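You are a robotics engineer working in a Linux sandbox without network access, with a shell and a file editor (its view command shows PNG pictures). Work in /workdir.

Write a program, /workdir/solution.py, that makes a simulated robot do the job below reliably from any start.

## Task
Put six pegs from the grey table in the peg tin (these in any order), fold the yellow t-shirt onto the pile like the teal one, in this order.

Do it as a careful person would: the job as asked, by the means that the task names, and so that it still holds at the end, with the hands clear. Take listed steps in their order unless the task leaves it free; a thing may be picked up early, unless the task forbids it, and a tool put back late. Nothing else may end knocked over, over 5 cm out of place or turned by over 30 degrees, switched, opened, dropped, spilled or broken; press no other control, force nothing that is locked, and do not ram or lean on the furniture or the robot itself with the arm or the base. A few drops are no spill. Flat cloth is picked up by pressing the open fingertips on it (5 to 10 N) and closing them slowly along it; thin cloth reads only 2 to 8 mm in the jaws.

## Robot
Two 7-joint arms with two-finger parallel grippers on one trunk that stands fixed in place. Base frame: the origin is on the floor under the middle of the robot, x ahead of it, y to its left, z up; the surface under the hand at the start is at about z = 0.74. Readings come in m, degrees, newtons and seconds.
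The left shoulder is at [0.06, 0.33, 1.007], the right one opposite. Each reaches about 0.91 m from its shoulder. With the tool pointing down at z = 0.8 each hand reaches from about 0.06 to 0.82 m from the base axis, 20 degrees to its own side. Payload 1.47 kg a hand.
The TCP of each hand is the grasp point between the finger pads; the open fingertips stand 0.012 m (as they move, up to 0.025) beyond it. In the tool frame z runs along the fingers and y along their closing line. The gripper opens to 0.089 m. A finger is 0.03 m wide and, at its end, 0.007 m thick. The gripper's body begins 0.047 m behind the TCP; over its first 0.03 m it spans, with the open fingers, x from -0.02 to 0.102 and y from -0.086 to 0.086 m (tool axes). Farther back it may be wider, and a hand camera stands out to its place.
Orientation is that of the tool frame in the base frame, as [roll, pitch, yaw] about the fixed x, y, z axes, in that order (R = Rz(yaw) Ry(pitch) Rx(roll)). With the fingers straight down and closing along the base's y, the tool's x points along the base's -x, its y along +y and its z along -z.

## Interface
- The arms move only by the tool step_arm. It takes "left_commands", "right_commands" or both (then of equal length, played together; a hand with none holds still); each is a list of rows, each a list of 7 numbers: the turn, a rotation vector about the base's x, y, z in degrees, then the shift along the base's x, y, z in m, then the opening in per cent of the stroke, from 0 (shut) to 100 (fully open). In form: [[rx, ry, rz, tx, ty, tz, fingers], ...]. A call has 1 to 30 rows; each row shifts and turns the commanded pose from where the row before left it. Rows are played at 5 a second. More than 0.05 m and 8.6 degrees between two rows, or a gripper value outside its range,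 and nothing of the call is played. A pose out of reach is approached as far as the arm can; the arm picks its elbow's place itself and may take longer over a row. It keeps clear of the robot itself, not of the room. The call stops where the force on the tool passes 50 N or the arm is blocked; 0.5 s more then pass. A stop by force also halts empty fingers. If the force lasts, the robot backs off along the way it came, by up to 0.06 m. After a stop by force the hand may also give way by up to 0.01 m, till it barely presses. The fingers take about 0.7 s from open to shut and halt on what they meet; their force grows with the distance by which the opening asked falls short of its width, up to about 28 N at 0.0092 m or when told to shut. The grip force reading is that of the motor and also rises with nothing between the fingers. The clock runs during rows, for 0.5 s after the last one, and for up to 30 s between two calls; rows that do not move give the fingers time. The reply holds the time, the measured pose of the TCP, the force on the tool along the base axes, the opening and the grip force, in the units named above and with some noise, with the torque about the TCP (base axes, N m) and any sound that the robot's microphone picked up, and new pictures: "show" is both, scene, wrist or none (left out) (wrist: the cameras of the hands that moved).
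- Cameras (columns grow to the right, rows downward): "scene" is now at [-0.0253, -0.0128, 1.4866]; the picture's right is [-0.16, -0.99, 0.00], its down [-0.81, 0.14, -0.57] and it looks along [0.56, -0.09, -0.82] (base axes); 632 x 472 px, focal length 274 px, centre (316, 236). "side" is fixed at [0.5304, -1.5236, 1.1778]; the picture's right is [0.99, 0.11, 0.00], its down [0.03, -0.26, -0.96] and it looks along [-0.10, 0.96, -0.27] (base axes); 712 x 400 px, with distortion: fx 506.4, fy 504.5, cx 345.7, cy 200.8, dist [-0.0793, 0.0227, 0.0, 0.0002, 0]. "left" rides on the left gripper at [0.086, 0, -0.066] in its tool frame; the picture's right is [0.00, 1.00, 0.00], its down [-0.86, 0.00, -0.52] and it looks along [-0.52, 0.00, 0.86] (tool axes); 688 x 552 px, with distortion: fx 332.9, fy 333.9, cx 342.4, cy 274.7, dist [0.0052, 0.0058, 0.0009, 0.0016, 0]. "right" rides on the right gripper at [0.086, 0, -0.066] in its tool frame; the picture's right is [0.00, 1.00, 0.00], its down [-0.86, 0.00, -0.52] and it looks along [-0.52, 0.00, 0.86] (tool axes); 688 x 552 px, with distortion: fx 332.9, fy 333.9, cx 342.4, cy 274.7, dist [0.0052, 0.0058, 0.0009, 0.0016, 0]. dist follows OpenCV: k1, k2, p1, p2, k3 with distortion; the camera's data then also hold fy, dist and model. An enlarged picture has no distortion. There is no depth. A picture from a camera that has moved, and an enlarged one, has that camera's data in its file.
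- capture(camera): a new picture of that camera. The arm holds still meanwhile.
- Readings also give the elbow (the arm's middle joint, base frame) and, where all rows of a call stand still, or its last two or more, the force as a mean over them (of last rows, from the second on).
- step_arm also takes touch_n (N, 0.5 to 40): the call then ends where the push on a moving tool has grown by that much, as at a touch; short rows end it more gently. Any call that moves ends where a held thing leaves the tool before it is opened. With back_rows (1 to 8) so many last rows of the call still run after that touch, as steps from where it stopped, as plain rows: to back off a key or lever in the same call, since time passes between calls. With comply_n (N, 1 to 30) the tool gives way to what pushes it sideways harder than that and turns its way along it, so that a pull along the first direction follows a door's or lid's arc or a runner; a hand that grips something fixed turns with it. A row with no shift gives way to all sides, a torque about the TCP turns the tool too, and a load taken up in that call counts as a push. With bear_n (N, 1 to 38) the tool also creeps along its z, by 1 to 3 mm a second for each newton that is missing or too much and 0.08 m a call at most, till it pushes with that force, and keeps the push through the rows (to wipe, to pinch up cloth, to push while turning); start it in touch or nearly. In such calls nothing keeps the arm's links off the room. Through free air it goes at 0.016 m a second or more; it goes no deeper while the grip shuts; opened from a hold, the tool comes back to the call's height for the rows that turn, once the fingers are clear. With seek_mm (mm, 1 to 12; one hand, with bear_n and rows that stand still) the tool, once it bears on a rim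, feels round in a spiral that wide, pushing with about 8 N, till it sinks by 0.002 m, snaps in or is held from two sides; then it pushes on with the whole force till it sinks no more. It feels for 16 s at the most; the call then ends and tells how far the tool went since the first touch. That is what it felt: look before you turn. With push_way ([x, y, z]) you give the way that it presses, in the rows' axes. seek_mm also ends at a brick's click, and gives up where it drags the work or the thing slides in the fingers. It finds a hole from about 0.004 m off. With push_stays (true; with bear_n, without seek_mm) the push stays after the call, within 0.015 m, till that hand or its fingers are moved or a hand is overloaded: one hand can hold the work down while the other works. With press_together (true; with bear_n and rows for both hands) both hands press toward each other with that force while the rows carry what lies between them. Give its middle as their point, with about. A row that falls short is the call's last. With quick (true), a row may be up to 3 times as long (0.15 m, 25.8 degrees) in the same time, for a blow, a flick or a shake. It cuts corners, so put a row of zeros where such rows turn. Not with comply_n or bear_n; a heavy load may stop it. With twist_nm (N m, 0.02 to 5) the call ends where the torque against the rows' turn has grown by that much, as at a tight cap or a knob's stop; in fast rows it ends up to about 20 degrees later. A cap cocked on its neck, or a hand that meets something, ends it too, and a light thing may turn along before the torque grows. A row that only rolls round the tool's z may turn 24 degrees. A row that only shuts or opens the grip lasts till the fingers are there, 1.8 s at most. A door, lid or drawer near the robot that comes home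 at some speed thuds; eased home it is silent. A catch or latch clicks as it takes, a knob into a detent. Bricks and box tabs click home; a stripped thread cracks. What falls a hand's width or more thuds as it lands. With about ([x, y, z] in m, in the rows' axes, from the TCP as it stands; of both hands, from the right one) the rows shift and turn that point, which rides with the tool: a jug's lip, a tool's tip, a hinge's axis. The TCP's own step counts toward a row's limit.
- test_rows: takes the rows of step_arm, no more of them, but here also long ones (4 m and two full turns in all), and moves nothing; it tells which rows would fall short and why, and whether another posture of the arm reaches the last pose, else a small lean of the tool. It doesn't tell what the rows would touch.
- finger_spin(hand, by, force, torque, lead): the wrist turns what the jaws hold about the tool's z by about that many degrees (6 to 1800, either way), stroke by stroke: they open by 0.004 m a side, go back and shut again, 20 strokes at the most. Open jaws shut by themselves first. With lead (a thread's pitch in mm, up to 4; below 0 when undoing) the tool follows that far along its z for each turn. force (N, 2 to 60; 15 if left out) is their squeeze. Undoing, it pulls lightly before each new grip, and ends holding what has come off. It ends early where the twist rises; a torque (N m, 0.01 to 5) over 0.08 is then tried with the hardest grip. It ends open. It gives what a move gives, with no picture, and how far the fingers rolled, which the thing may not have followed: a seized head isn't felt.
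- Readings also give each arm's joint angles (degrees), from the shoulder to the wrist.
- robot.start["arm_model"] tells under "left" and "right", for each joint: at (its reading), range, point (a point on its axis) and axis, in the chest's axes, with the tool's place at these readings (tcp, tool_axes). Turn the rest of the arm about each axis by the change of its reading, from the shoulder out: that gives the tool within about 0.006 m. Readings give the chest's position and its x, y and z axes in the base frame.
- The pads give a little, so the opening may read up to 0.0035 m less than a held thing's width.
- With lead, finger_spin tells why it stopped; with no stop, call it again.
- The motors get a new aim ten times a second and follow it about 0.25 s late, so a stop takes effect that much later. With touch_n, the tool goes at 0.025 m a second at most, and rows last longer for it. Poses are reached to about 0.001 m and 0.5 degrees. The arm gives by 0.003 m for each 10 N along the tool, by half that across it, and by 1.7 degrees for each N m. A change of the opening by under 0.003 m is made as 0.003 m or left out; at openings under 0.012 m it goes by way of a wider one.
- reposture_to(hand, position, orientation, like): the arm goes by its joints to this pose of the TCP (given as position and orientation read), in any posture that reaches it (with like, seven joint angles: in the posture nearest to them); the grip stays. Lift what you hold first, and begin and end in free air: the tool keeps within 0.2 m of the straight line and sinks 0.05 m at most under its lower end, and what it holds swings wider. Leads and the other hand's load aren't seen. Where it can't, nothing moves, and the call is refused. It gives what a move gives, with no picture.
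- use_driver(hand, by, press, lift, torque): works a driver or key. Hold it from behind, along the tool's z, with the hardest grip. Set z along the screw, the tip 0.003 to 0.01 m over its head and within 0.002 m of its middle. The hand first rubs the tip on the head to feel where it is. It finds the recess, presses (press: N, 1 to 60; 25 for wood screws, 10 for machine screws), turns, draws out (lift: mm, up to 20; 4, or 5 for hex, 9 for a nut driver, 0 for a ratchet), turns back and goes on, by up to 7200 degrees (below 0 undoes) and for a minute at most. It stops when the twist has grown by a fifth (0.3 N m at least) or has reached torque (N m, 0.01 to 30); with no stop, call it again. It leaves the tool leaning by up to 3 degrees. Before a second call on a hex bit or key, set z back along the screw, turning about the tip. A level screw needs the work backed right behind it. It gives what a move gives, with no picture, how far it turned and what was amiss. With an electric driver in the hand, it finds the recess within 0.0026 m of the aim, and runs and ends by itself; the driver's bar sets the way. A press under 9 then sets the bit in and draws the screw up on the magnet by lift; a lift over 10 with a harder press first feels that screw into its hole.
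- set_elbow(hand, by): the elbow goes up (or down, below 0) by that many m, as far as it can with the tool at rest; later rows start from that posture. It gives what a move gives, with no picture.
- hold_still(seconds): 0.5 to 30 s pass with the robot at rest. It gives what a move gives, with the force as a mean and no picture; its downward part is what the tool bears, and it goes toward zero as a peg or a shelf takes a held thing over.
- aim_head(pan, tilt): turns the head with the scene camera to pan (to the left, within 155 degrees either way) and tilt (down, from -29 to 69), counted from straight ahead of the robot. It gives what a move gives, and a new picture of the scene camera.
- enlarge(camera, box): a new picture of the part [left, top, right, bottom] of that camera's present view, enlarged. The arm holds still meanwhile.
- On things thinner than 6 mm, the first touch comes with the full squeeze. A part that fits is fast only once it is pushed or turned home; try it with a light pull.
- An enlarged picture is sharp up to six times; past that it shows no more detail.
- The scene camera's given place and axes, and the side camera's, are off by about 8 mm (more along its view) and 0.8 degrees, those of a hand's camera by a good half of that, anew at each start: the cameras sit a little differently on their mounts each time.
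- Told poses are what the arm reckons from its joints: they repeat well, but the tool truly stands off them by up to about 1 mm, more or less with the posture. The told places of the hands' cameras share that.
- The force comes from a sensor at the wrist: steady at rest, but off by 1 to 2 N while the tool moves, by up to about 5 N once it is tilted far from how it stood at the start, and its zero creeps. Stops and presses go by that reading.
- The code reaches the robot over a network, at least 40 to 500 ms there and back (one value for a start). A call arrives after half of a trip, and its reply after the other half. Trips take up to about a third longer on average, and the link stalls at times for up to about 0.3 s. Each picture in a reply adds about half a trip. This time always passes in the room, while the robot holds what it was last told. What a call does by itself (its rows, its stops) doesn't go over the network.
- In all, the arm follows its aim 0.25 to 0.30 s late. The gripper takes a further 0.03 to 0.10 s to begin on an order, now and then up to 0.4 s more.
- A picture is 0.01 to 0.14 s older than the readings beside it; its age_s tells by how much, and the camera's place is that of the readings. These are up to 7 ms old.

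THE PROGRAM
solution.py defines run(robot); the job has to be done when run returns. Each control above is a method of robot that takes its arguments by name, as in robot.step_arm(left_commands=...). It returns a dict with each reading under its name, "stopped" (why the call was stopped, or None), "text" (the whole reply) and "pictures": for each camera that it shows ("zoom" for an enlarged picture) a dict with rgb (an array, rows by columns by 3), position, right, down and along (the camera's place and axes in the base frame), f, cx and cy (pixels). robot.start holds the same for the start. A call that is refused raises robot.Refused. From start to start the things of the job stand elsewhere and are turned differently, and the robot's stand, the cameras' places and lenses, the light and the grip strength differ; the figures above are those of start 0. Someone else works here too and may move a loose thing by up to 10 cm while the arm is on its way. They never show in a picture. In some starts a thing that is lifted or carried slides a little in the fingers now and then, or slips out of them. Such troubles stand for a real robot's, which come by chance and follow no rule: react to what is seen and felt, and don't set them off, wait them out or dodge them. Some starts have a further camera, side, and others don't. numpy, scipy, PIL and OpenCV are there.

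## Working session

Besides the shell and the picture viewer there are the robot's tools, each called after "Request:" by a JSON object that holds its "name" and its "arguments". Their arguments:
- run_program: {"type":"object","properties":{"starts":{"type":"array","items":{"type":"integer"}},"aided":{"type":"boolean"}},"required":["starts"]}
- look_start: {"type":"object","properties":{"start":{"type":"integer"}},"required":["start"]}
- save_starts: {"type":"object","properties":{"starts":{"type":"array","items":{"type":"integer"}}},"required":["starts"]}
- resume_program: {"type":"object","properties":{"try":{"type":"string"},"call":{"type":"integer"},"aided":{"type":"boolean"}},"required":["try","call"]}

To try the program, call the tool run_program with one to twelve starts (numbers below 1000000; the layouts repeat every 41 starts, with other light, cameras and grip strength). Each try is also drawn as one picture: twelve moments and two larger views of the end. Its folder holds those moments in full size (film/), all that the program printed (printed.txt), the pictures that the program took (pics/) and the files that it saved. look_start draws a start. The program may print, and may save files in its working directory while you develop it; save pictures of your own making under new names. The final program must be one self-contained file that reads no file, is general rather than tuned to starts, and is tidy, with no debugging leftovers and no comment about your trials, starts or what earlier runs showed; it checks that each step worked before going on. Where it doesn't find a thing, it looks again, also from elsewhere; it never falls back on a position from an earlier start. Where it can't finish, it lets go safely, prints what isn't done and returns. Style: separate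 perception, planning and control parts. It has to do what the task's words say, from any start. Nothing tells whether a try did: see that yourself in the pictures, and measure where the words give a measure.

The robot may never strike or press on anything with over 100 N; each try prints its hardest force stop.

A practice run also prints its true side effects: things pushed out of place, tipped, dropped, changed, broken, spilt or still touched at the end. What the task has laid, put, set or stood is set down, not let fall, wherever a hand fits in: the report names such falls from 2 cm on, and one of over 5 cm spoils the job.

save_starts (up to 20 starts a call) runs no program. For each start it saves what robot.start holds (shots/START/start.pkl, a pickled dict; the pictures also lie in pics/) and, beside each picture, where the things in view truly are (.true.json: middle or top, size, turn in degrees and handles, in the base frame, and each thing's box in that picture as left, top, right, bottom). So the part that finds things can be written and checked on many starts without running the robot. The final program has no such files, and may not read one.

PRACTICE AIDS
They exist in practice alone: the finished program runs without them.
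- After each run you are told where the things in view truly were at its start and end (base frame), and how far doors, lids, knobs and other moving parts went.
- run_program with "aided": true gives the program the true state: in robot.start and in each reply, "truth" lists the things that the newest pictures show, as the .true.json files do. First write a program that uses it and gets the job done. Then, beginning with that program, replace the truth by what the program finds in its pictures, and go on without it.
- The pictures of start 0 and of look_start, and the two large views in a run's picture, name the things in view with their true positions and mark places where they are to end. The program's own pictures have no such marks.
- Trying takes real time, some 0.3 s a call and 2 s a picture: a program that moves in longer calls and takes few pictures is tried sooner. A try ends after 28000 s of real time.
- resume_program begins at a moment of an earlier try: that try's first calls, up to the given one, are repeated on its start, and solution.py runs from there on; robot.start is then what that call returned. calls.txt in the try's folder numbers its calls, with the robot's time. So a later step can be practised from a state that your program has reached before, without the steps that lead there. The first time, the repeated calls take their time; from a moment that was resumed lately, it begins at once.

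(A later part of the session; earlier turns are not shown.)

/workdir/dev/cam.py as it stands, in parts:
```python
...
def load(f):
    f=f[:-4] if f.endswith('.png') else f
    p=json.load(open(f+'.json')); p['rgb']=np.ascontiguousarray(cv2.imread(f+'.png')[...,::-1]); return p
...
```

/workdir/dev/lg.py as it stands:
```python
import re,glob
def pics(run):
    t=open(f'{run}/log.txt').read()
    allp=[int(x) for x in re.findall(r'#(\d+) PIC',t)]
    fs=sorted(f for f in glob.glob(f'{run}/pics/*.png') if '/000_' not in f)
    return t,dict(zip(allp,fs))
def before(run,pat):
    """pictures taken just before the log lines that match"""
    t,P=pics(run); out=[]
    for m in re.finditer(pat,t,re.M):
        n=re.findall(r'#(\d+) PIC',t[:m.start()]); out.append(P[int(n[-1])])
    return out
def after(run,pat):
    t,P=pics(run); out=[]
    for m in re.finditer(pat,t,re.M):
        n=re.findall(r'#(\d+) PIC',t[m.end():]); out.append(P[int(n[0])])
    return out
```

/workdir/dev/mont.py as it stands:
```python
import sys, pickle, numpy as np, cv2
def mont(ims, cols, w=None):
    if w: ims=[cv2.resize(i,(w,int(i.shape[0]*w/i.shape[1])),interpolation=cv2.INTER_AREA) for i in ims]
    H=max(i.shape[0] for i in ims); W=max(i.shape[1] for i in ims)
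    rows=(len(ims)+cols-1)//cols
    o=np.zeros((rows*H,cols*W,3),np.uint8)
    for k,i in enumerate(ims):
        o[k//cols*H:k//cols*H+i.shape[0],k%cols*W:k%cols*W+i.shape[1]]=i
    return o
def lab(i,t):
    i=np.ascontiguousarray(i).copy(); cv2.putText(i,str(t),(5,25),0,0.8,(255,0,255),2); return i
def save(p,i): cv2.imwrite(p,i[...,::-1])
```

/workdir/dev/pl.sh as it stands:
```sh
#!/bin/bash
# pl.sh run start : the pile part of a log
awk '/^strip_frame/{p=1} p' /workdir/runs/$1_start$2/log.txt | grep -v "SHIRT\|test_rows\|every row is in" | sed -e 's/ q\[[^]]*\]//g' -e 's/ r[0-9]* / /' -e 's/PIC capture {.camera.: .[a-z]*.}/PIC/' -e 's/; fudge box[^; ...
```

```bash
cd /workdir; dev/pl.sh 014 184 | awk '/^fold_onto/{p=1} p' | grep -v REPOST | cut -c1-250 | head -48
```

```text
fold_onto [B(0.558,-0.207 a-10.5 0.214x0.177),F(0.449,0.062 a0.9)] -> None
  #271 t514  r1 P(0.575,-0.233,0.307 y-11 l10,2 o0.0888) F[0.3,0.7,-0.3]
  #273 PIC peg tin [0.754, 0.421, 0.744] -96.0; llow t-shirt [0.555, -0.205, 0.796] ; teal t-shirt [0.558, -0.208, 0.771] -101.0; blue t-shirt [0.571, -0.215, 0.75] -104.0
find_packet [B(0.558,-0.207 a-10.5 0.500x0.500)] -> B(0.563,-0.207 a-7.4 0.229x0.187)
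plan_push [B(0.558,-0.207 a-10.5 0.214x0.177),arr(221, 2),arr(221,),-18.61,True] -> Push(r c[0.4596, -0.1449] s[0.1267, -0.0803] f-16 l13,0 o0.066)
  #275 t519  r2 P(0.396,-0.127,0.108 y-16 l12,-4 o0.0668) F[-0.6,0.8,-0.1]
  #276 t521  r4 P(0.419,-0.134,-0.000 y-16 l12,-3 o0.0668) F[0.3,1.1,0.0]
  #277 t524 ['touch_n'] r30 P(0.463,-0.152,0.000 y-16 l13,-4 o0.0668) F[0.6,1.1,-0.3]
   TEXT stopped in row 12 (right hand): the force on the tool changed by as much as was asked; the commanded pose now lies on the row's line, as far along as the tool got
  #278 t526  r4 P(0.424,-0.141,0.115 y-15 l13,-4 o0.0668) F[0.5,0.9,0.1]
  #279 t527  r2 P(0.424,-0.141,0.161 y-15 l13,-3 o0.0668) F[0.3,0.9,0.0]
  #281 t530  r1 P(0.706,-0.300,0.308 y-7 l10,1 o0.0888) F[0.3,1.0,0.0]
  #283 PIC peg tin [0.754, 0.421, 0.744] -96.0; llow t-shirt [0.576, -0.212, 0.796] ; teal t-shirt [0.578, -0.214, 0.771] -99.0; blue t-shirt [0.584, -0.22, 0.75] -102.0
find_packet [B(0.689,-0.288 a-7.4 0.500x0.500)] -> B(0.585,-0.216 a-5.6 0.238x0.189)
plan_push [B(0.581,-0.216 a-8.8 0.238x0.189),arr(207, 2),arr(207,),-18.61,True] -> Push(r c[0.5889, -0.1271] s[-0.0082, -0.089] f-104 l13,0 o0.078)
  #285 t535  r2 P(0.605,-0.064,0.105 y76 l-3,-13 o0.0779) F[0.0,1.2,0.5]
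  #286 t537  r4 P(0.598,-0.086,-0.003 y76 l-3,-13 o0.0779) F[0.1,1.3,0.2]
  #287 t543 ['touch_n'] r25 P(0.583,-0.203,-0.002 y76 l-3,-13 o0.0779) F[0.6,1.7,0.4]
  #288 t544  r4 P(0.592,-0.165,0.112 y76 l-3,-13 o0.0779) F[-0.1,1.1,-0.4]
  #289 t546  r2 P(0.592,-0.165,0.161 y76 l-3,-13 o0.0779) F[0.0,1.0,0.0]
  #291 t548  r1 P(0.594,-0.314,0.307 y-6 l10,1 o0.0888) F[0.1,1.0,0.1]
  #293 PIC peg tin [0.754, 0.421, 0.744] -96.0; llow t-shirt [0.556, -0.307, 0.796] ; teal t-shirt [0.559, -0.305, 0.771] -104.0; blue t-shirt [0.565, -0.309, 0.75] -107.0
find_packet [B(0.577,-0.305 a-5.6 0.500x0.500)] -> B(0.564,-0.310 a-10.3 0.230x0.186)
plan_push [B(0.560,-0.309 a-13.4 0.230x0.186),arr(194, 2),arr(194,),-18.61,True] -> Push(r c[0.4535, -0.2889] s[0.2297, -0.0445] f-18 l13,0 o0.078)
  #295 t553  r2 P(0.390,-0.268,0.105 y-18 l12,-4 o0.0779) F[0.1,1.1,0.1]
  #296 t555  r4 P(0.415,-0.275,-0.003 y-19 l12,-4 o0.0779) F[-0.1,0.9,0.0]
  #297 t562 ['touch_n'] r30 P(0.551,-0.306,-0.002 y-19 l12,-4 o0.0779) F[0.4,0.6,-0.2]
   TEXT stopped in row 30 (right hand): the force on the tool changed by as much as was asked; the commanded pose now lies on the row's line, as far along as the tool got
  #298 t564  r4 P(0.513,-0.294,0.113 y-19 l12,-4 o0.0779) F[-0.1,1.0,-0.7]
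  #299 t565  r2 P(0.513,-0.294,0.160 y-18 l12,-4 o0.0779) F[0.1,0.8,-0.4]
  #301 t569  r1 P(0.767,-0.363,0.306 y-10 l18,-1 o0.0888) F[0.0,1.3,-0.2]
  #303 PIC peg tin [0.754, 0.421, 0.744] -96.0; llow t-shirt [0.67, -0.343, 0.796] ; teal t-shirt [0.669, -0.339, 0.771] -108.0; blue t-shirt [0.675, -0.34, 0.75] -111.0
find_packet [B(0.794,-0.354 a-10.3 0.500x0.500)] -> B(0.680,-0.347 a-14.2 0.231x0.186)
plan_push [B(0.675,-0.346 a-17.3 0.231x0.186),arr(194, 2),arr(194,),-18.61,True] -> Push(r c[0.5642, -0.3384] s[0.1143, -0.0079] f-19 l13,0 o0.078)
  #305 t574  r2 P(0.502,-0.318,0.105 y-19 l12,-4 o0.0779) F[0.0,1.2,-0.4]
  #306 t576  r4 P(0.525,-0.325,-0.002 y-19 l12,-4 o0.0779) F[0.6,1.1,0.2]
  #307 t579 ['touch_n'] r30 P(0.581,-0.337,-0.003 y-19 l12,-4 o0.0779) F[0.4,1.2,0.0]
   TEXT stopped in row 15 (right hand): the force on the tool changed by as much as was asked; the commanded pose now lies on the row's line, as far along as the tool got
  #308 t581  r4 P(0.544,-0.325,0.112 y-19 l13,-4 o0.0779) F[0.2,0.9,0.1]
  #309 t582  r2 P(0.544,-0.324,0.160 y-19 l13,-4 o0.0779) F[0.5,1.3,-0.7]
  #311 t586  r1 P(0.765,-0.368,0.307 y-14 l18,-1 o0.0888) F[-0.2,0.9,0.4]
  #313 PIC peg tin [0.754, 0.421, 0.744] -96.0; llow t-shirt [0.713, -0.357, 0.796] ; teal t-shirt [0.709, -0.352, 0.771] -111.0; blue t-shirt [0.714, -0.351, 0.75] -114.0
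find_packet [B(0.794,-0.355 a-14.2 0.500x0.500)] -> B(0.720,-0.361 a-17.8 0.226x0.186)
plan_push [B(0.716,-0.360 a-20.9 0.226x0.186),arr(194, 2),arr(194,),-18.61,True] -> Push(r c[0.6014, -0.3568] s[0.0709, -0.0018] f-19 l13,0 o0.077)
  #315 t591  r2 P(0.539,-0.335,0.105 y-19 l12,-4 o0.0769) F[0.2,1.1,0.6]
  #316 t592  r4 P(0.563,-0.344,-0.003 y-18 l12,-4 o0.0769) F[0.0,1.6,0.2]
  #317 t596 ['touch_n'] r20 P(0.614,-0.353,-0.002 y-19 l12,-4 o0.0769) F[0.3,0.8,0.3]
   TEXT stopped in row 13 (right hand): the force on the tool changed by as much as was asked; the commanded pose now lies on the row's line, as far along as the tool got
```

```bash
cd /workdir; for s in 187 192 176 190; do dev/pl.sh 014 $s | awk '/^fold_onto/{p=1} p' | grep "touch_n\|TEXT\|plan_push" | sed -e 's/plan_push.*->/PLAN/' | cut -c1-200; done
```

```text
PLAN Push(r c[0.5885, -0.1454] s[0.0333, -0.2222] f-89 l13,0 o0.078)
  #264 t475 ['touch_n'] r30 P(0.604,-0.248,-0.004 y91 l0,-13 o0.078) F[-0.4,0.9,0.7]
  #265 t480 ['touch_n'] r22 P(0.620,-0.355,-0.003 y91 l0,-13 o0.078) F[0.1,1.4,0.8]
PLAN Push(r c[0.5174, -0.4687] s[0.1064, 0.0031] f1 l13,0 o0.078)
  #275 t496 ['touch_n'] r28 P(0.521,-0.469,-0.003 y1 l13,0 o0.078) F[0.0,0.0,0.0]
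   TEXT stopped in row 12 (right hand): the force on the tool changed by as much as was asked; the commanded pose now lies on the row's line, as far along as the tool got
PLAN Push(r c[0.5434, -0.4647] s[0.0803, 0.0009] f1 l13,0 o0.078)
  #285 t512 ['touch_n'] r23 P(0.555,-0.465,-0.002 y1 l13,0 o0.078) F[-0.1,0.0,0.1]
   TEXT stopped in row 14 (right hand): the force on the tool changed by as much as was asked; the commanded pose now lies on the row's line, as far along as the tool got
PLAN Push(r c[0.5775, -0.4605] s[0.0461, -0.0006] f1 l13,0 o0.078)
  #295 t527 ['touch_n'] r16 P(0.583,-0.461,-0.002 y1 l13,0 o0.078) F[-0.3,0.0,0.2]
   TEXT stopped in row 12 (right hand): the force on the tool changed by as much as was asked; the commanded pose now lies on the row's line, as far along as the tool got
PLAN Push(r c[0.6077, -0.4697] s[0.0163, 0.0009] f1 l13,0 o0.078)
  #305 t543 ['touch_n'] r10 P(0.611,-0.470,-0.001 y1 l13,-0 o0.078) F[-1.4,-0.1,1.7]
PLAN Push(r c[0.4704, -0.3429] s[0.0539, -0.1135] f-65 l13,0 o0.078)
  #252 t535 ['touch_n'] r30 P(0.471,-0.343,-0.002 y115 l5,-12 o0.0781) F[-1.3,-0.4,0.1]
   TEXT stopped in row 11 (right hand): the force on the tool changed by as much as was asked; the commanded pose now lies on the row's line, as far along as the tool got
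PLAN Push(r c[0.4712, -0.3665] s[0.0491, -0.0918] f-65 l13,0 o0.078)
  #262 t555 ['touch_n'] r28 P(0.492,-0.405,-0.002 y115 l6,-12 o0.0781) F[-1.5,-0.2,0.0]
   TEXT stopped in row 20 (right hand): the force on the tool changed by as much as was asked; the commanded pose now lies on the row's line, as far along as the tool got
PLAN Push(r c[0.5027, -0.4275] s[0.017, -0.0311] f-65 l13,0 o0.078)
  #272 t575 ['touch_n'] r14 P(0.514,-0.446,-0.003 y116 l6,-12 o0.0781) F[-1.4,0.4,0.5]
PLAN Push(r c[0.5304, -0.243] s[0.0834, -0.2121] f-70 l13,0 o0.078)
  #299 t566 ['touch_n'] r30 P(0.568,-0.342,-0.002 y110 l5,-12 o0.0781) F[-0.7,0.7,0.0]
  #300 t571 ['touch_n'] r22 P(0.608,-0.445,-0.002 y110 l5,-12 o0.0781) F[-0.8,0.8,0.0]
PLAN Push(r c[0.5473, -0.5802] s[0.1584, 0.0394] f21 l13,0 o0.078)
  #310 t590 ['touch_n'] r30 P(0.629,-0.561,-0.003 y21 l12,5 o0.0781) F[-0.3,-0.1,0.0]
   TEXT stopped in row 28 (right hand): the force on the tool changed by as much as was asked; the commanded pose now lies on the row's line, as far along as the tool got
PLAN Push(r c[0.6399, -0.5339] s[0.0593, 0.0067] f21 l13,0 o0.078)
  #320 t607 ['touch_n'] r19 P(0.686,-0.532,-0.003 y21 l12,5 o0.0781) F[-1.2,-0.4,0.4]
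PLAN Push(r c[0.5651, -0.1437] s[0.0173, -0.1817] f-89 l13,0 o0.078)
  #269 t530 ['touch_n'] r30 P(0.577,-0.249,-0.003 y91 l0,-13 o0.078) F[0.3,0.9,1.1]
  #270 t533 ['touch_n'] r13 P(0.583,-0.314,-0.003 y91 l0,-13 o0.078) F[0.2,1.3,0.4]
PLAN Push(r c[0.4796, -0.4089] s[0.1583, -0.0209] f1 l13,0 o0.078)
  #280 t554 ['touch_n'] r30 P(0.572,-0.422,-0.003 y1 l13,0 o0.0776) F[0.4,0.3,0.0]
   TEXT stopped in row 30 (right hand): the force on the tool changed by as much as was asked; the commanded pose now lies on the row's line, as far along as the tool got
PLAN Push(r c[0.5951, -0.4082] s[0.04, -0.0081] f1 l13,0 o0.078)
  #290 t573 ['touch_n'] r15 P(0.622,-0.417,-0.002 y1 l13,0 o0.078) F[-1.0,0.2,0.3]
```

```bash
cd /workdir/dev; python3 ev.py 014 e 6 | cut -c1-200; echo; python3 pp.py 012 $(ls ../runs | grep ^012_ | sed 's/.*start//') | grep " T " | sed -e 's/F\[[^]]*\]//' | head -30
```

```text
168 e over near,far,right,left [-13, 18, 7, 14] corners [[-94, 75], [-91, -82], [113, -95], [97, 107]] neck [121, 13] top 0.815 blue [6, -5] -2
175 e over near,far,right,left [-4, 6, 2, -1] corners [[-99, -86], [105, -95], [108, 84], [-108, 72]] neck [112, -6] top 0.819 blue [7, -1] -3
176 e over near,far,right,left [-9, 8, 25, -24] corners [[-94, 60], [-96, -101], [102, -119], [111, 68]] neck [119, -21] top 0.816 blue [7, -9] -1
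179 e over near,far,right,left [0, 1, 18, -1] corners [[-104, 71], [-100, -88], [97, -104], [93, 96]] neck [105, 7] top 0.821 blue [6, -8] -2
180 e over near,far,right,left [5, 5, -4, 15] corners [[-105, -81], [108, -76], [99, 93], [-105, 77]] neck [106, 4] top 0.818 blue [10, -2] -3
184 e over near,far,right,left [-16, 10, -3, 1] corners [[-92, -87], [123, -83], [105, 97], [-93, 73]] neck [120, 8] top 0.818 blue [6, 2] -3
186 e over near,far,right,left [-6, 8, 20, -11] corners [[-100, 71], [-104, -87], [108, -92], [102, 82]] neck [114, -7] top 0.817 blue [13, 1] -2
187 e over near,far,right,left [-9, 7, 5, -16] corners [[-104, 59], [-96, -99], [114, -99], [105, 78]] neck [112, -11] top 0.82 blue [7, -7] -1
190 e over near,far,right,left [-18, 10, 16, -16] corners [[-91, 59], [-97, -100], [121, -107], [107, 78]] neck [118, -32] top 0.819 blue [10, -5] -2
192 e over near,far,right,left [3, 3, 5, 2] corners [[-106, 67], [-99, -93], [102, -93], [93, 96]] neck [105, -3] top 0.821 blue [7, -1] 0
196 e over near,far,right,left [-2, 5, 1, 3] corners [[-109, 77], [-107, -80], [109, -78], [102, 87]] neck [105, -1] top 0.821 blue [10, 1] -2
201 e over near,far,right,left [-16, 15, 5, 10] corners [[-93, -90], [122, -82], [114, 102], [-93, 79]] neck [122, -5] top 0.816 blue [5, 0] 0

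131 T f-87 l20,0 o0.089 len205 sl9 z0.008  b(163,7,7) t(195,-0,-3) y(208,-4,0)
131 T f3 l20,0 o0.089 len134 sl-4 z0.004  b(94,2,13) t(135,10,11) y(146,8,0)
131 T f98 l20,-30 o0.013 len12 sl19 z0.015  b(1,-0,0) t(3,-0,1) y(4,-1,0)
131 T f-81 l20,0 o0.089 len13 sl-22 z0.002  b(19,11,-6) t(28,9,-6) y(28,8,0)
131 T f93 l20,-20 o0.022 len16 sl13 z0.013  b(0,1,0) t(9,1,1) y(12,2,0)
135 T f-70 l20,0 o0.089 len220 sl15 z0.007  b(188,-3,7) t(215,-8,-2) y(225,-13,0)
135 T f-70 l20,0 o0.089 len36 sl4 z0.008  b(44,0,2) t(46,2,1) y(47,3,0)
135 T f20 l20,0 o0.089 len129 sl-5 z0.006  b(76,2,7) t(124,-6,3) y(131,-11,0)
138 T f-60 l20,0 o0.089 len134 sl1 z0.004 
143 T f-108 l20,0 o0.089 len93 sl21 z0.002  b(80,-5,3) t(85,-8,1) y(89,-9,0)
143 T f-18 l20,0 o0.089 len220 sl-4 z0.006 
145 T f-80 l20,0 o0.089 len220 sl19 z0.005  b(199,-10,6) t(213,-12,0) y(221,-14,0)
145 T f-80 l20,0 o0.089 len44 sl26 z0.000  b(48,-17,-5) t(49,-20,-4) y(48,-21,0)
145 T f10 l20,0 o0.089 len25 sl11 z-0.001  b(11,-2,0) t(18,-4,-2) y(19,-4,0)
145 T f100 l20,-5 o0.089 len15 sl-25 z0.003  b(3,2,1) t(9,4,3) y(10,5,0)
146 T f-89 l20,0 o0.089 len220 sl10 z0.008 
151 T f-65 l20,0 o0.089 len183 sl5 z0.004  b(165,7,6) t(183,8,2) y(191,6,0)
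161 T f-60 l20,0 o0.089 len220 sl2 z0.002  b(203,-6,0) t(215,-10,-4) y(220,-10,0)
161 T f-60 l20,0 o0.089 len15 sl27 z-0.002  b(18,-8,-3) t(17,-7,-3) y(16,-7,0)
163 T f-86 l20,0 o0.089 len109 sl2 z0.002  b(95,2,2) t(104,1,-1) y(109,-1,0)
```

```bash
cd /workdir/dev; python3 ev.py 014 s 12 >/dev/null; cp m0.png m1.png; python3 ev.py 014 e 6 > /dev/null; grep -h "^strip_frame\|^shirt_by\|^find_shirt.*-> F" ../runs/014_start{190,180,176,179}/log.txt | sed 's/.*->//' | paste - - - - - | cut -c1-200; python3 - <<'E'
import pickle,glob
s=pickle.load(open(sorted(glob.glob('/workdir/shots/*/start.pkl'))[0],'rb'))
for j in s['arm_model']['right']['joints'] if 'joints' in s['arm_model']['right'] else [s['arm_model']['right']]: print(str(j)[:900])
E
```

```text
 F(0.437,-0.048 a0.4)	 F(0.447,-0.055 a0.2)	 F(0.452,-0.021 a-1.2)	 F(0.450,-0.024 a-1.7)	 F(0.293,0.011 a0.5)
 F(0.305,0.017 a0.3)	 F(0.311,0.045 a0.3)	 F(0.307,0.040 a-0.1)	 F(0.442,-0.105 a0.1)	 F(0.445,-0.106 a-0.0)
 F(0.448,-0.076 a-0.9)	 F(0.444,-0.081 a-1.4)	 F(0.408,0.089 a-0.0)	 F(0.397,0.097 a-0.5)	 F(0.405,0.125 a-1.3)
 F(0.400,0.123 a-2.1)				
{'at': [73.27, -43.68, -42.31, 127.92, -27.79, 87.58, -138.85], 'range': [[-175.0, 175.0], [-116.0, 118.0], [-175.0, 175.0], [-3.0, 181.0], [-175.0, 175.0], [-95.0, 178.0], [-175.0, 175.0]], 'point': [[0.06, -0.33, 0.0], [0.06, -0.33, 0.0], [0.0017, -0.5238, 0.2119], [0.0437, -0.5071, 0.2387], [0.3272, -0.3071, 0.293], [0.3272, -0.3071, 0.293], [0.3845, -0.2571, 0.196]], 'axis': [[0.0, 0.0, 1.0], [-0.9577, 0.2879, 0.0], [-0.1988, -0.6614, 0.7232], [-0.568, 0.6791, 0.4649], [0.7522, 0.6576, -0.0416], [-0.6582, 0.7528, -0.001], [0.0011, -0.0003, -1.0]], 'slides': [False, False, False, False, False, False, False], 'tcp': [0.3847, -0.2572, 0.0462], 'tool_axes': [[-1.0, -0.0002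, -0.0011], [-0.0002, 1.0, -0.0003], [0.0011, -0.0003, -1.0]]}
```

View /workdir/dev/m1.png

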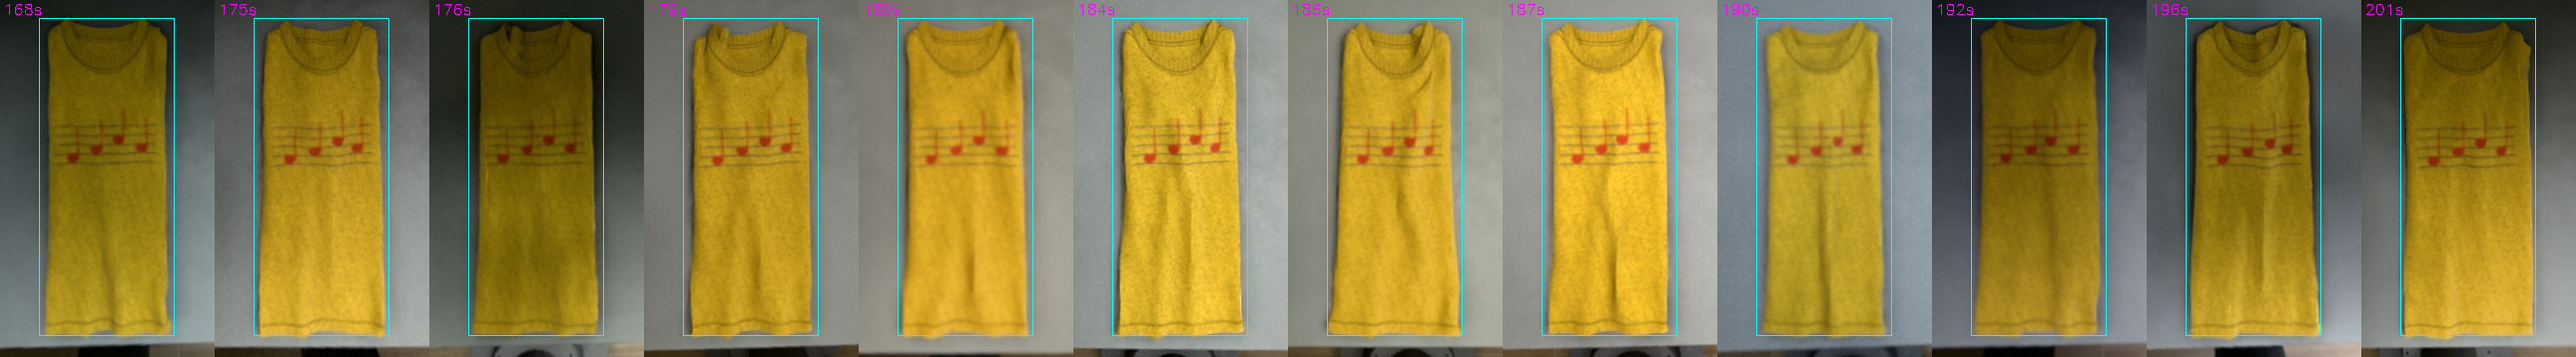

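View /workdir/dev/m0.png

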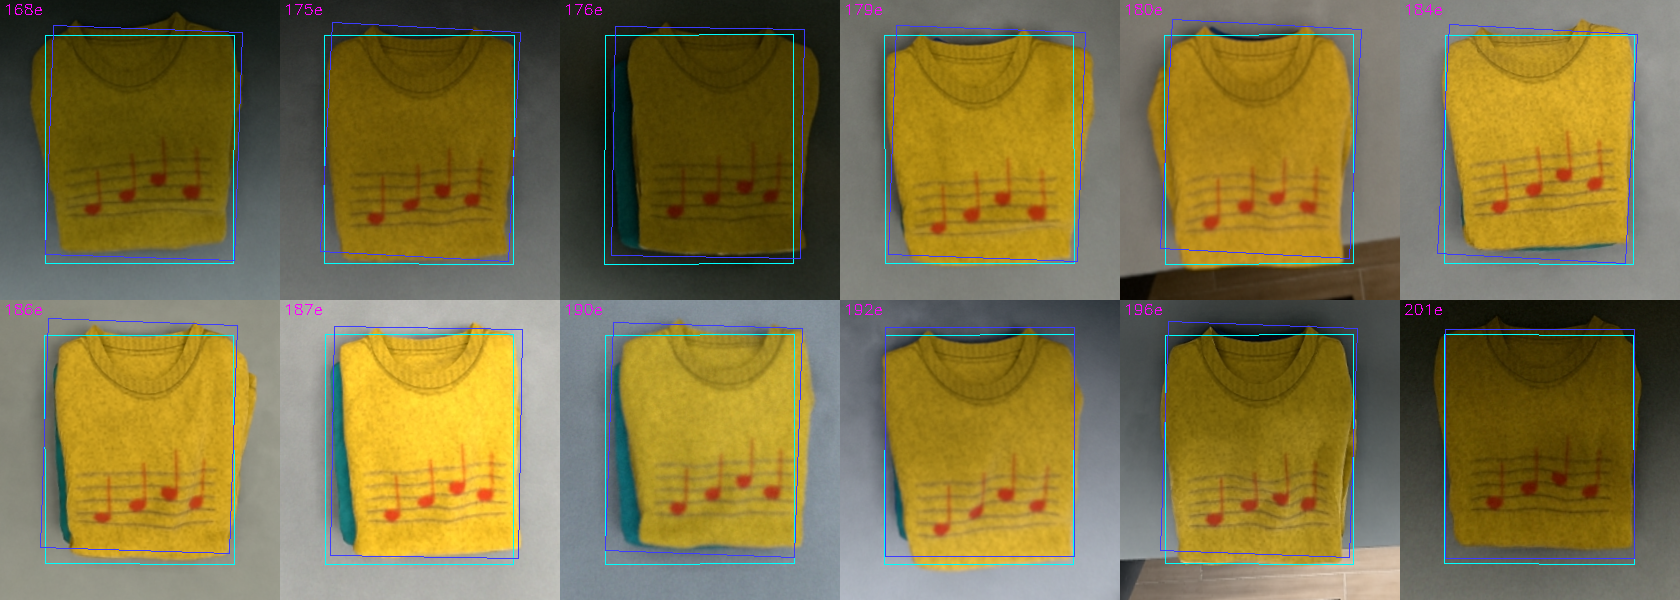

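```bash
cd /workdir; for s in 168 175; do dev/pl.sh 014 $s | awk '/^fold_onto/{p=1} p' | grep "touch_n\|TEXT\|plan_push\|REFUSED" | sed -e 's/plan_push.*->/PLAN/' | cut -c1-170 | head -16; done; dev/pl.sh 014 176 | grep -B2 "out of reach" | cut -c1-200; cd dev; python3 t8.py | cut -c1-170
```

```text
PLAN Push(l c[0.2977, -0.3675] s[0.0693, -0.0096] f-5 l13,-10 o0.016)
  REFUSED reposture_to it found no way there; nothing moved
   TEXT left hand out of reach, approached as far as the arm can: row 18 (row 18: the arm would meet the other arm; short by 0.042 m and 6.0 degrees)
   TEXT left hand out of reach, approached as far as the arm can: row 1 (row 1: the arm would meet the other arm; short by 0.037 m and 5.0 degrees)
   TEXT left hand out of reach, approached as far as the arm can: row 1 (row 1: the arm would meet the other arm; short by 0.033 m and 3.0 degrees)
  #275 t470 ['touch_n'] l30 P(0.247,-0.177,0.182 y-161 l10,-9 o0.0155) F[-0.5,0.3,0.1]
   TEXT left hand out of reach, approached as far as the arm can: row 1 (row 1: the arm would meet the other arm; short by 0.005 m and 0.0 degrees)
  #276 t471 ['touch_n'] l30 P(0.247,-0.177,0.182 y-161 l10,-9 o0.0155) F[-0.3,0.2,0.1]
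   TEXT left hand out of reach, approached as far as the arm can: row 1 (row 1: the arm would meet the other arm; short by 0.005 m and 0.0 degrees)
  #277 t473 ['touch_n'] l8 P(0.285,-0.183,0.181 y-161 l10,-9 o0.0155) F[-0.4,0.0,0.0]
PLAN Push(r c[0.379, -0.2931] s[0.0396, -0.1263] f-95 l13,0 o0.078)
  #286 t492 ['touch_n'] r30 P(0.416,-0.393,-0.003 y84 l-1,-13 o0.078) F[-0.1,0.1,-0.1]
  #287 t493 ['touch_n'] r3 P(0.421,-0.407,-0.002 y85 l-1,-13 o0.078) F[0.3,1.2,0.7]
PLAN Push(r c[0.3117, -0.5438] s[0.0683, 0.0153] f-9 l13,10 o0.016)
  #297 t510 ['touch_n'] r21 P(0.365,-0.525,0.007 y-10 l14,7 o0.0155) F[-0.1,-0.2,0.0]
   TEXT stopped in row 21 (right hand): the force on the tool changed by as much as was asked; the commanded pose now lies on the row's line, as far along as the tool got
PLAN Push(l c[0.3788, -0.3307] s[0.07, -0.0004] f-7 l13,-10 o0.016)
  #258 t480 ['touch_n'] l21 P(0.436,-0.332,0.007 y-185 l12,-11 o0.0164) F[-1.8,0.6,0.4]
PLAN Push(r c[0.4525, -0.3714] s[0.021, 0.0063] f-7 l13,0 o0.067)
  #268 t503 ['touch_n'] r11 P(0.460,-0.364,-0.001 y-7 l13,-2 o0.0668) F[-0.3,0.0,0.7]
  #231 t412  r2 P(0.814,-0.595,0.095 y-76 l39,9 o0.0133) F[0.2,0.3,0.1]
  #232 t413  r4 P(0.880,-0.577,0.013 y-76 l40,9 o0.0133) F[0.1,0.3,-0.3]
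   TEXT right hand out of reach, approached as far as the arm can: row 4 (row 4: the arm is stretched; short by 0.004 m and 1.0 degrees)
0 r15/0 r20/0 r1:18(10,0,s3) r-2:10(-20,0,s-12) | 0.84 l43 e8 y90| r-1:20(13,0,s4) r0:9(13,0,s-1)
1 l20/0 l15/0 r1:17(10,0,s7) | 0.84 l44 e8 y90| r-1:17(13,0,s7)
2 l20/-11 l20/0 r1:14(10,0,s6) | 0.84 l43 e8 y90| r-1:14(13,0,s6)
3 l25/0 l20/0 r1:12(10,0,s2) | 0.84 l44 e8 y86| r-1:12(13,0,s2)
4 r5/0 r10/0 r-2:24(-10,0,s-8) | 0.83 l39 e8 y90| l0:7(13,-20,s-4) l0:7(13,-20,s-4) r0:7(13,-10,s-15) r0:3(13,0,s-15)
5 l20/-8 l20/2 r1:12(10,0,s9) | 0.84 l43 e8 y92| r-1:12(13,0,s9)
6 l19/-5 l20/-1 r1:15(10,0,s18) r1:7(10,0,s18) | 0.84 l43 e8 y88| l-1:8(13,0,s3) r-1:14(13,0,s25)
7 r0/0 r5/0 r1:15(10,0,s15) r-2:15(-10,0,s-5) | 0.84 l43 e8 y90| r-1:15(13,0,s22) r0:7(13,10,s-8) r0:6(13,0,s-8)
8 r20/11 r25/0 r-2:10(-20,0,s-8) r1:20(10,0,s9) | 0.82 l40 e8 y90| r-1:20(13,0,s3) r0:12(13,0,s-7)
9 l25/0 l20/0 r-2:15(-10,0,s-12) r-2:5(10,0,s-12) | 0.84 l42 e7 y90| l0:12(13,0,s-12) r0:8(13,0,s-11)
10 l10/0 l5/0 r1:20(10,0,s7) | 0.84 l43 e7 y90| r-1:20(13,0,s7)
11 l0/0 l0/0 r-2:10(0,0,s-6) | 0.83 l41 e8 y90| l0:7(13,-5,s-6) r0:3(13,0,s-6)
12 r35/11 r35/0 r1:7(-20,-40,s1) r1:7(-20,-30,s20) r1:10(-20,-10,s20) r-2:13(-20,0,s-1) | 0.84 l45 e15 y80| r0:16(13,0,s-5) r-1:22(13,0,s6)
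13 l15/0 l10/0 r-2:20(-20,0,s-10) | 0.84 l43 e7 y90| l0:9(13,0,s-19) r0:12(13,0,s-3)
14 l35/-9 l30/-14 r1:15(10,0,s24) r-2:6(-10,0,s4) | 0.84 l45 e8 y90| r-1:12(13,0,s10) r0:10(13,0,s-6)
15 l20/-11 l20/0 r1:6(0,0,s6) | 0.84 l41 e13 y79| r-1:6(13,0,s6)
16 l10/-9 l10/0 r-2:16(0,0,s0) | 0.84 l45 e8 y90| l0:7(13,-20,s0) l0:7(13,-20,s0) r0:2(13,0,s0)
17 r15/0 r20/0 r1:15(10,0,s24) r-2:9(0,0,s-11) | 0.83 l41 e8 y90| r-1:15(13,0,s19) r0:11(13,0,s-7)
18 l0/0 l0/0 r-2:9(10,0,s-1) | 0.83 l41 e8 y90| l0:9(13,0,s-1)
19 l0/0 l0/0 r-2:12(10,0,s-4) | 0.84 l43 e8 y90| l0:7(13,-5,s-4) l0:5(13,-5,s-4)
20 l40/-7 l39/-12 r-1:7(-10,30,s-26) r1:14(10,-5,s30) r-2:7(-20,-10,s-13) r-2:9(-10,0,s-6) | 0.84 l45 e7 y90| r0:15(13,0,s-18) r0:12(13,0,s-18)
21 l0/0 l0/0 | 0.79 l32 e7 y90|
22 l35/0 l30/-10 r1:23(0,-10,s10) | 0.84 l45 e8 y90| r-1:23(13,0,s10)
23 r40/25 r45/0 r1:15(0,-10,s18) r-2:15(-20,0,s-10) | 0.84 l43 e8 y90| r-1:14(13,0,s8) r0:18(13,0,s-9)
24 l0/0 l0/0 r1:10(10,0,s2) | 0.84 l43 e7 y90| r-1:10(13,0,s2)
25 r10/0 r15/0 r1:22(10,0,s2) | 0.84 l44 e8 y89| r-1:22(13,0,s2)
26 r40/25 r45/0 r1:7(10,-20,s25) r1:14(10,-5,s19) r-2:10(-20,0,s0) | 0.84 l43 e8 y90| r-1:18(13,0,s6) r0:16(13,0,s-5)
27 r25/13 r30/0 r1:22(-20,0,s12) | 0.84 l44 e8 y87| r-1:22(13,0,s12)
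28 r0/0 r5/0 r1:13(10,0,s7) | 0.84 l41 e23 y74| r-1:13(13,0,s7)
29 l0/0 l0/0 r-2:12(0,0,s-7) | 0.83 l42 e7 y90| l0:7(13,-5,s-7) r0:5(13,0,s-7)
30 r20/11 r25/0 r1:21(0,0,s10) r-2:12(-10,0,s-3) | 0.81 l36 e7 y89| r-1:20(13,0,s8) r0:13(13,0,s-3)
31 l0/0 l0/0 | 0.81 l35 e11 y76|
32 l15/0 l10/0 r-2:15(10,0,s-2) | 0.82 l39 e8 y90| l0:7(13,-20,s-2) l0:7(13,-20,s-2)
33 l10/-6 l5/-12 r1:11(10,0,s4) | 0.84 l43 e7 y90| r-1:11(13,0,s4)
34 l25/0 l20/0 r1:13(10,0,s4) | 0.83 l43 e8 y89| r-1:13(13,0,s4)
35 l20/-11 l20/0 r1:19(10,0,s8) | 0.84 l42 e8 y90| r-1:7(13,5,s8) r-1:12(13,0,s8)
36 r25/13 r30/0 r1:16(10,0,s0) | 0.84 l43 e9 y82| r-1:16(13,0,s0)
37 l35/-9 l30/-14 r1:9(10,0,s23) r-2:18(-20,0,s-8) | 0.84 l43 e7 y90| r-1:6(13,0,s18) r0:15(13,0,s-14) r0:5(13,0,s-14)
38 r35/26 r40/-1 r1:17(-20,0,s5) | 0.84 l43 e17 y76| r-1:17(13,0,s5)
39 l10/-6 l5/-12 r1:14(10,0,s8) | 0.84 l43 e7 y90| r-1:14(13,0,s8)
40 l0/0 l0/0 | 0.86 l48 e7 y87|
23.670335054397583
```

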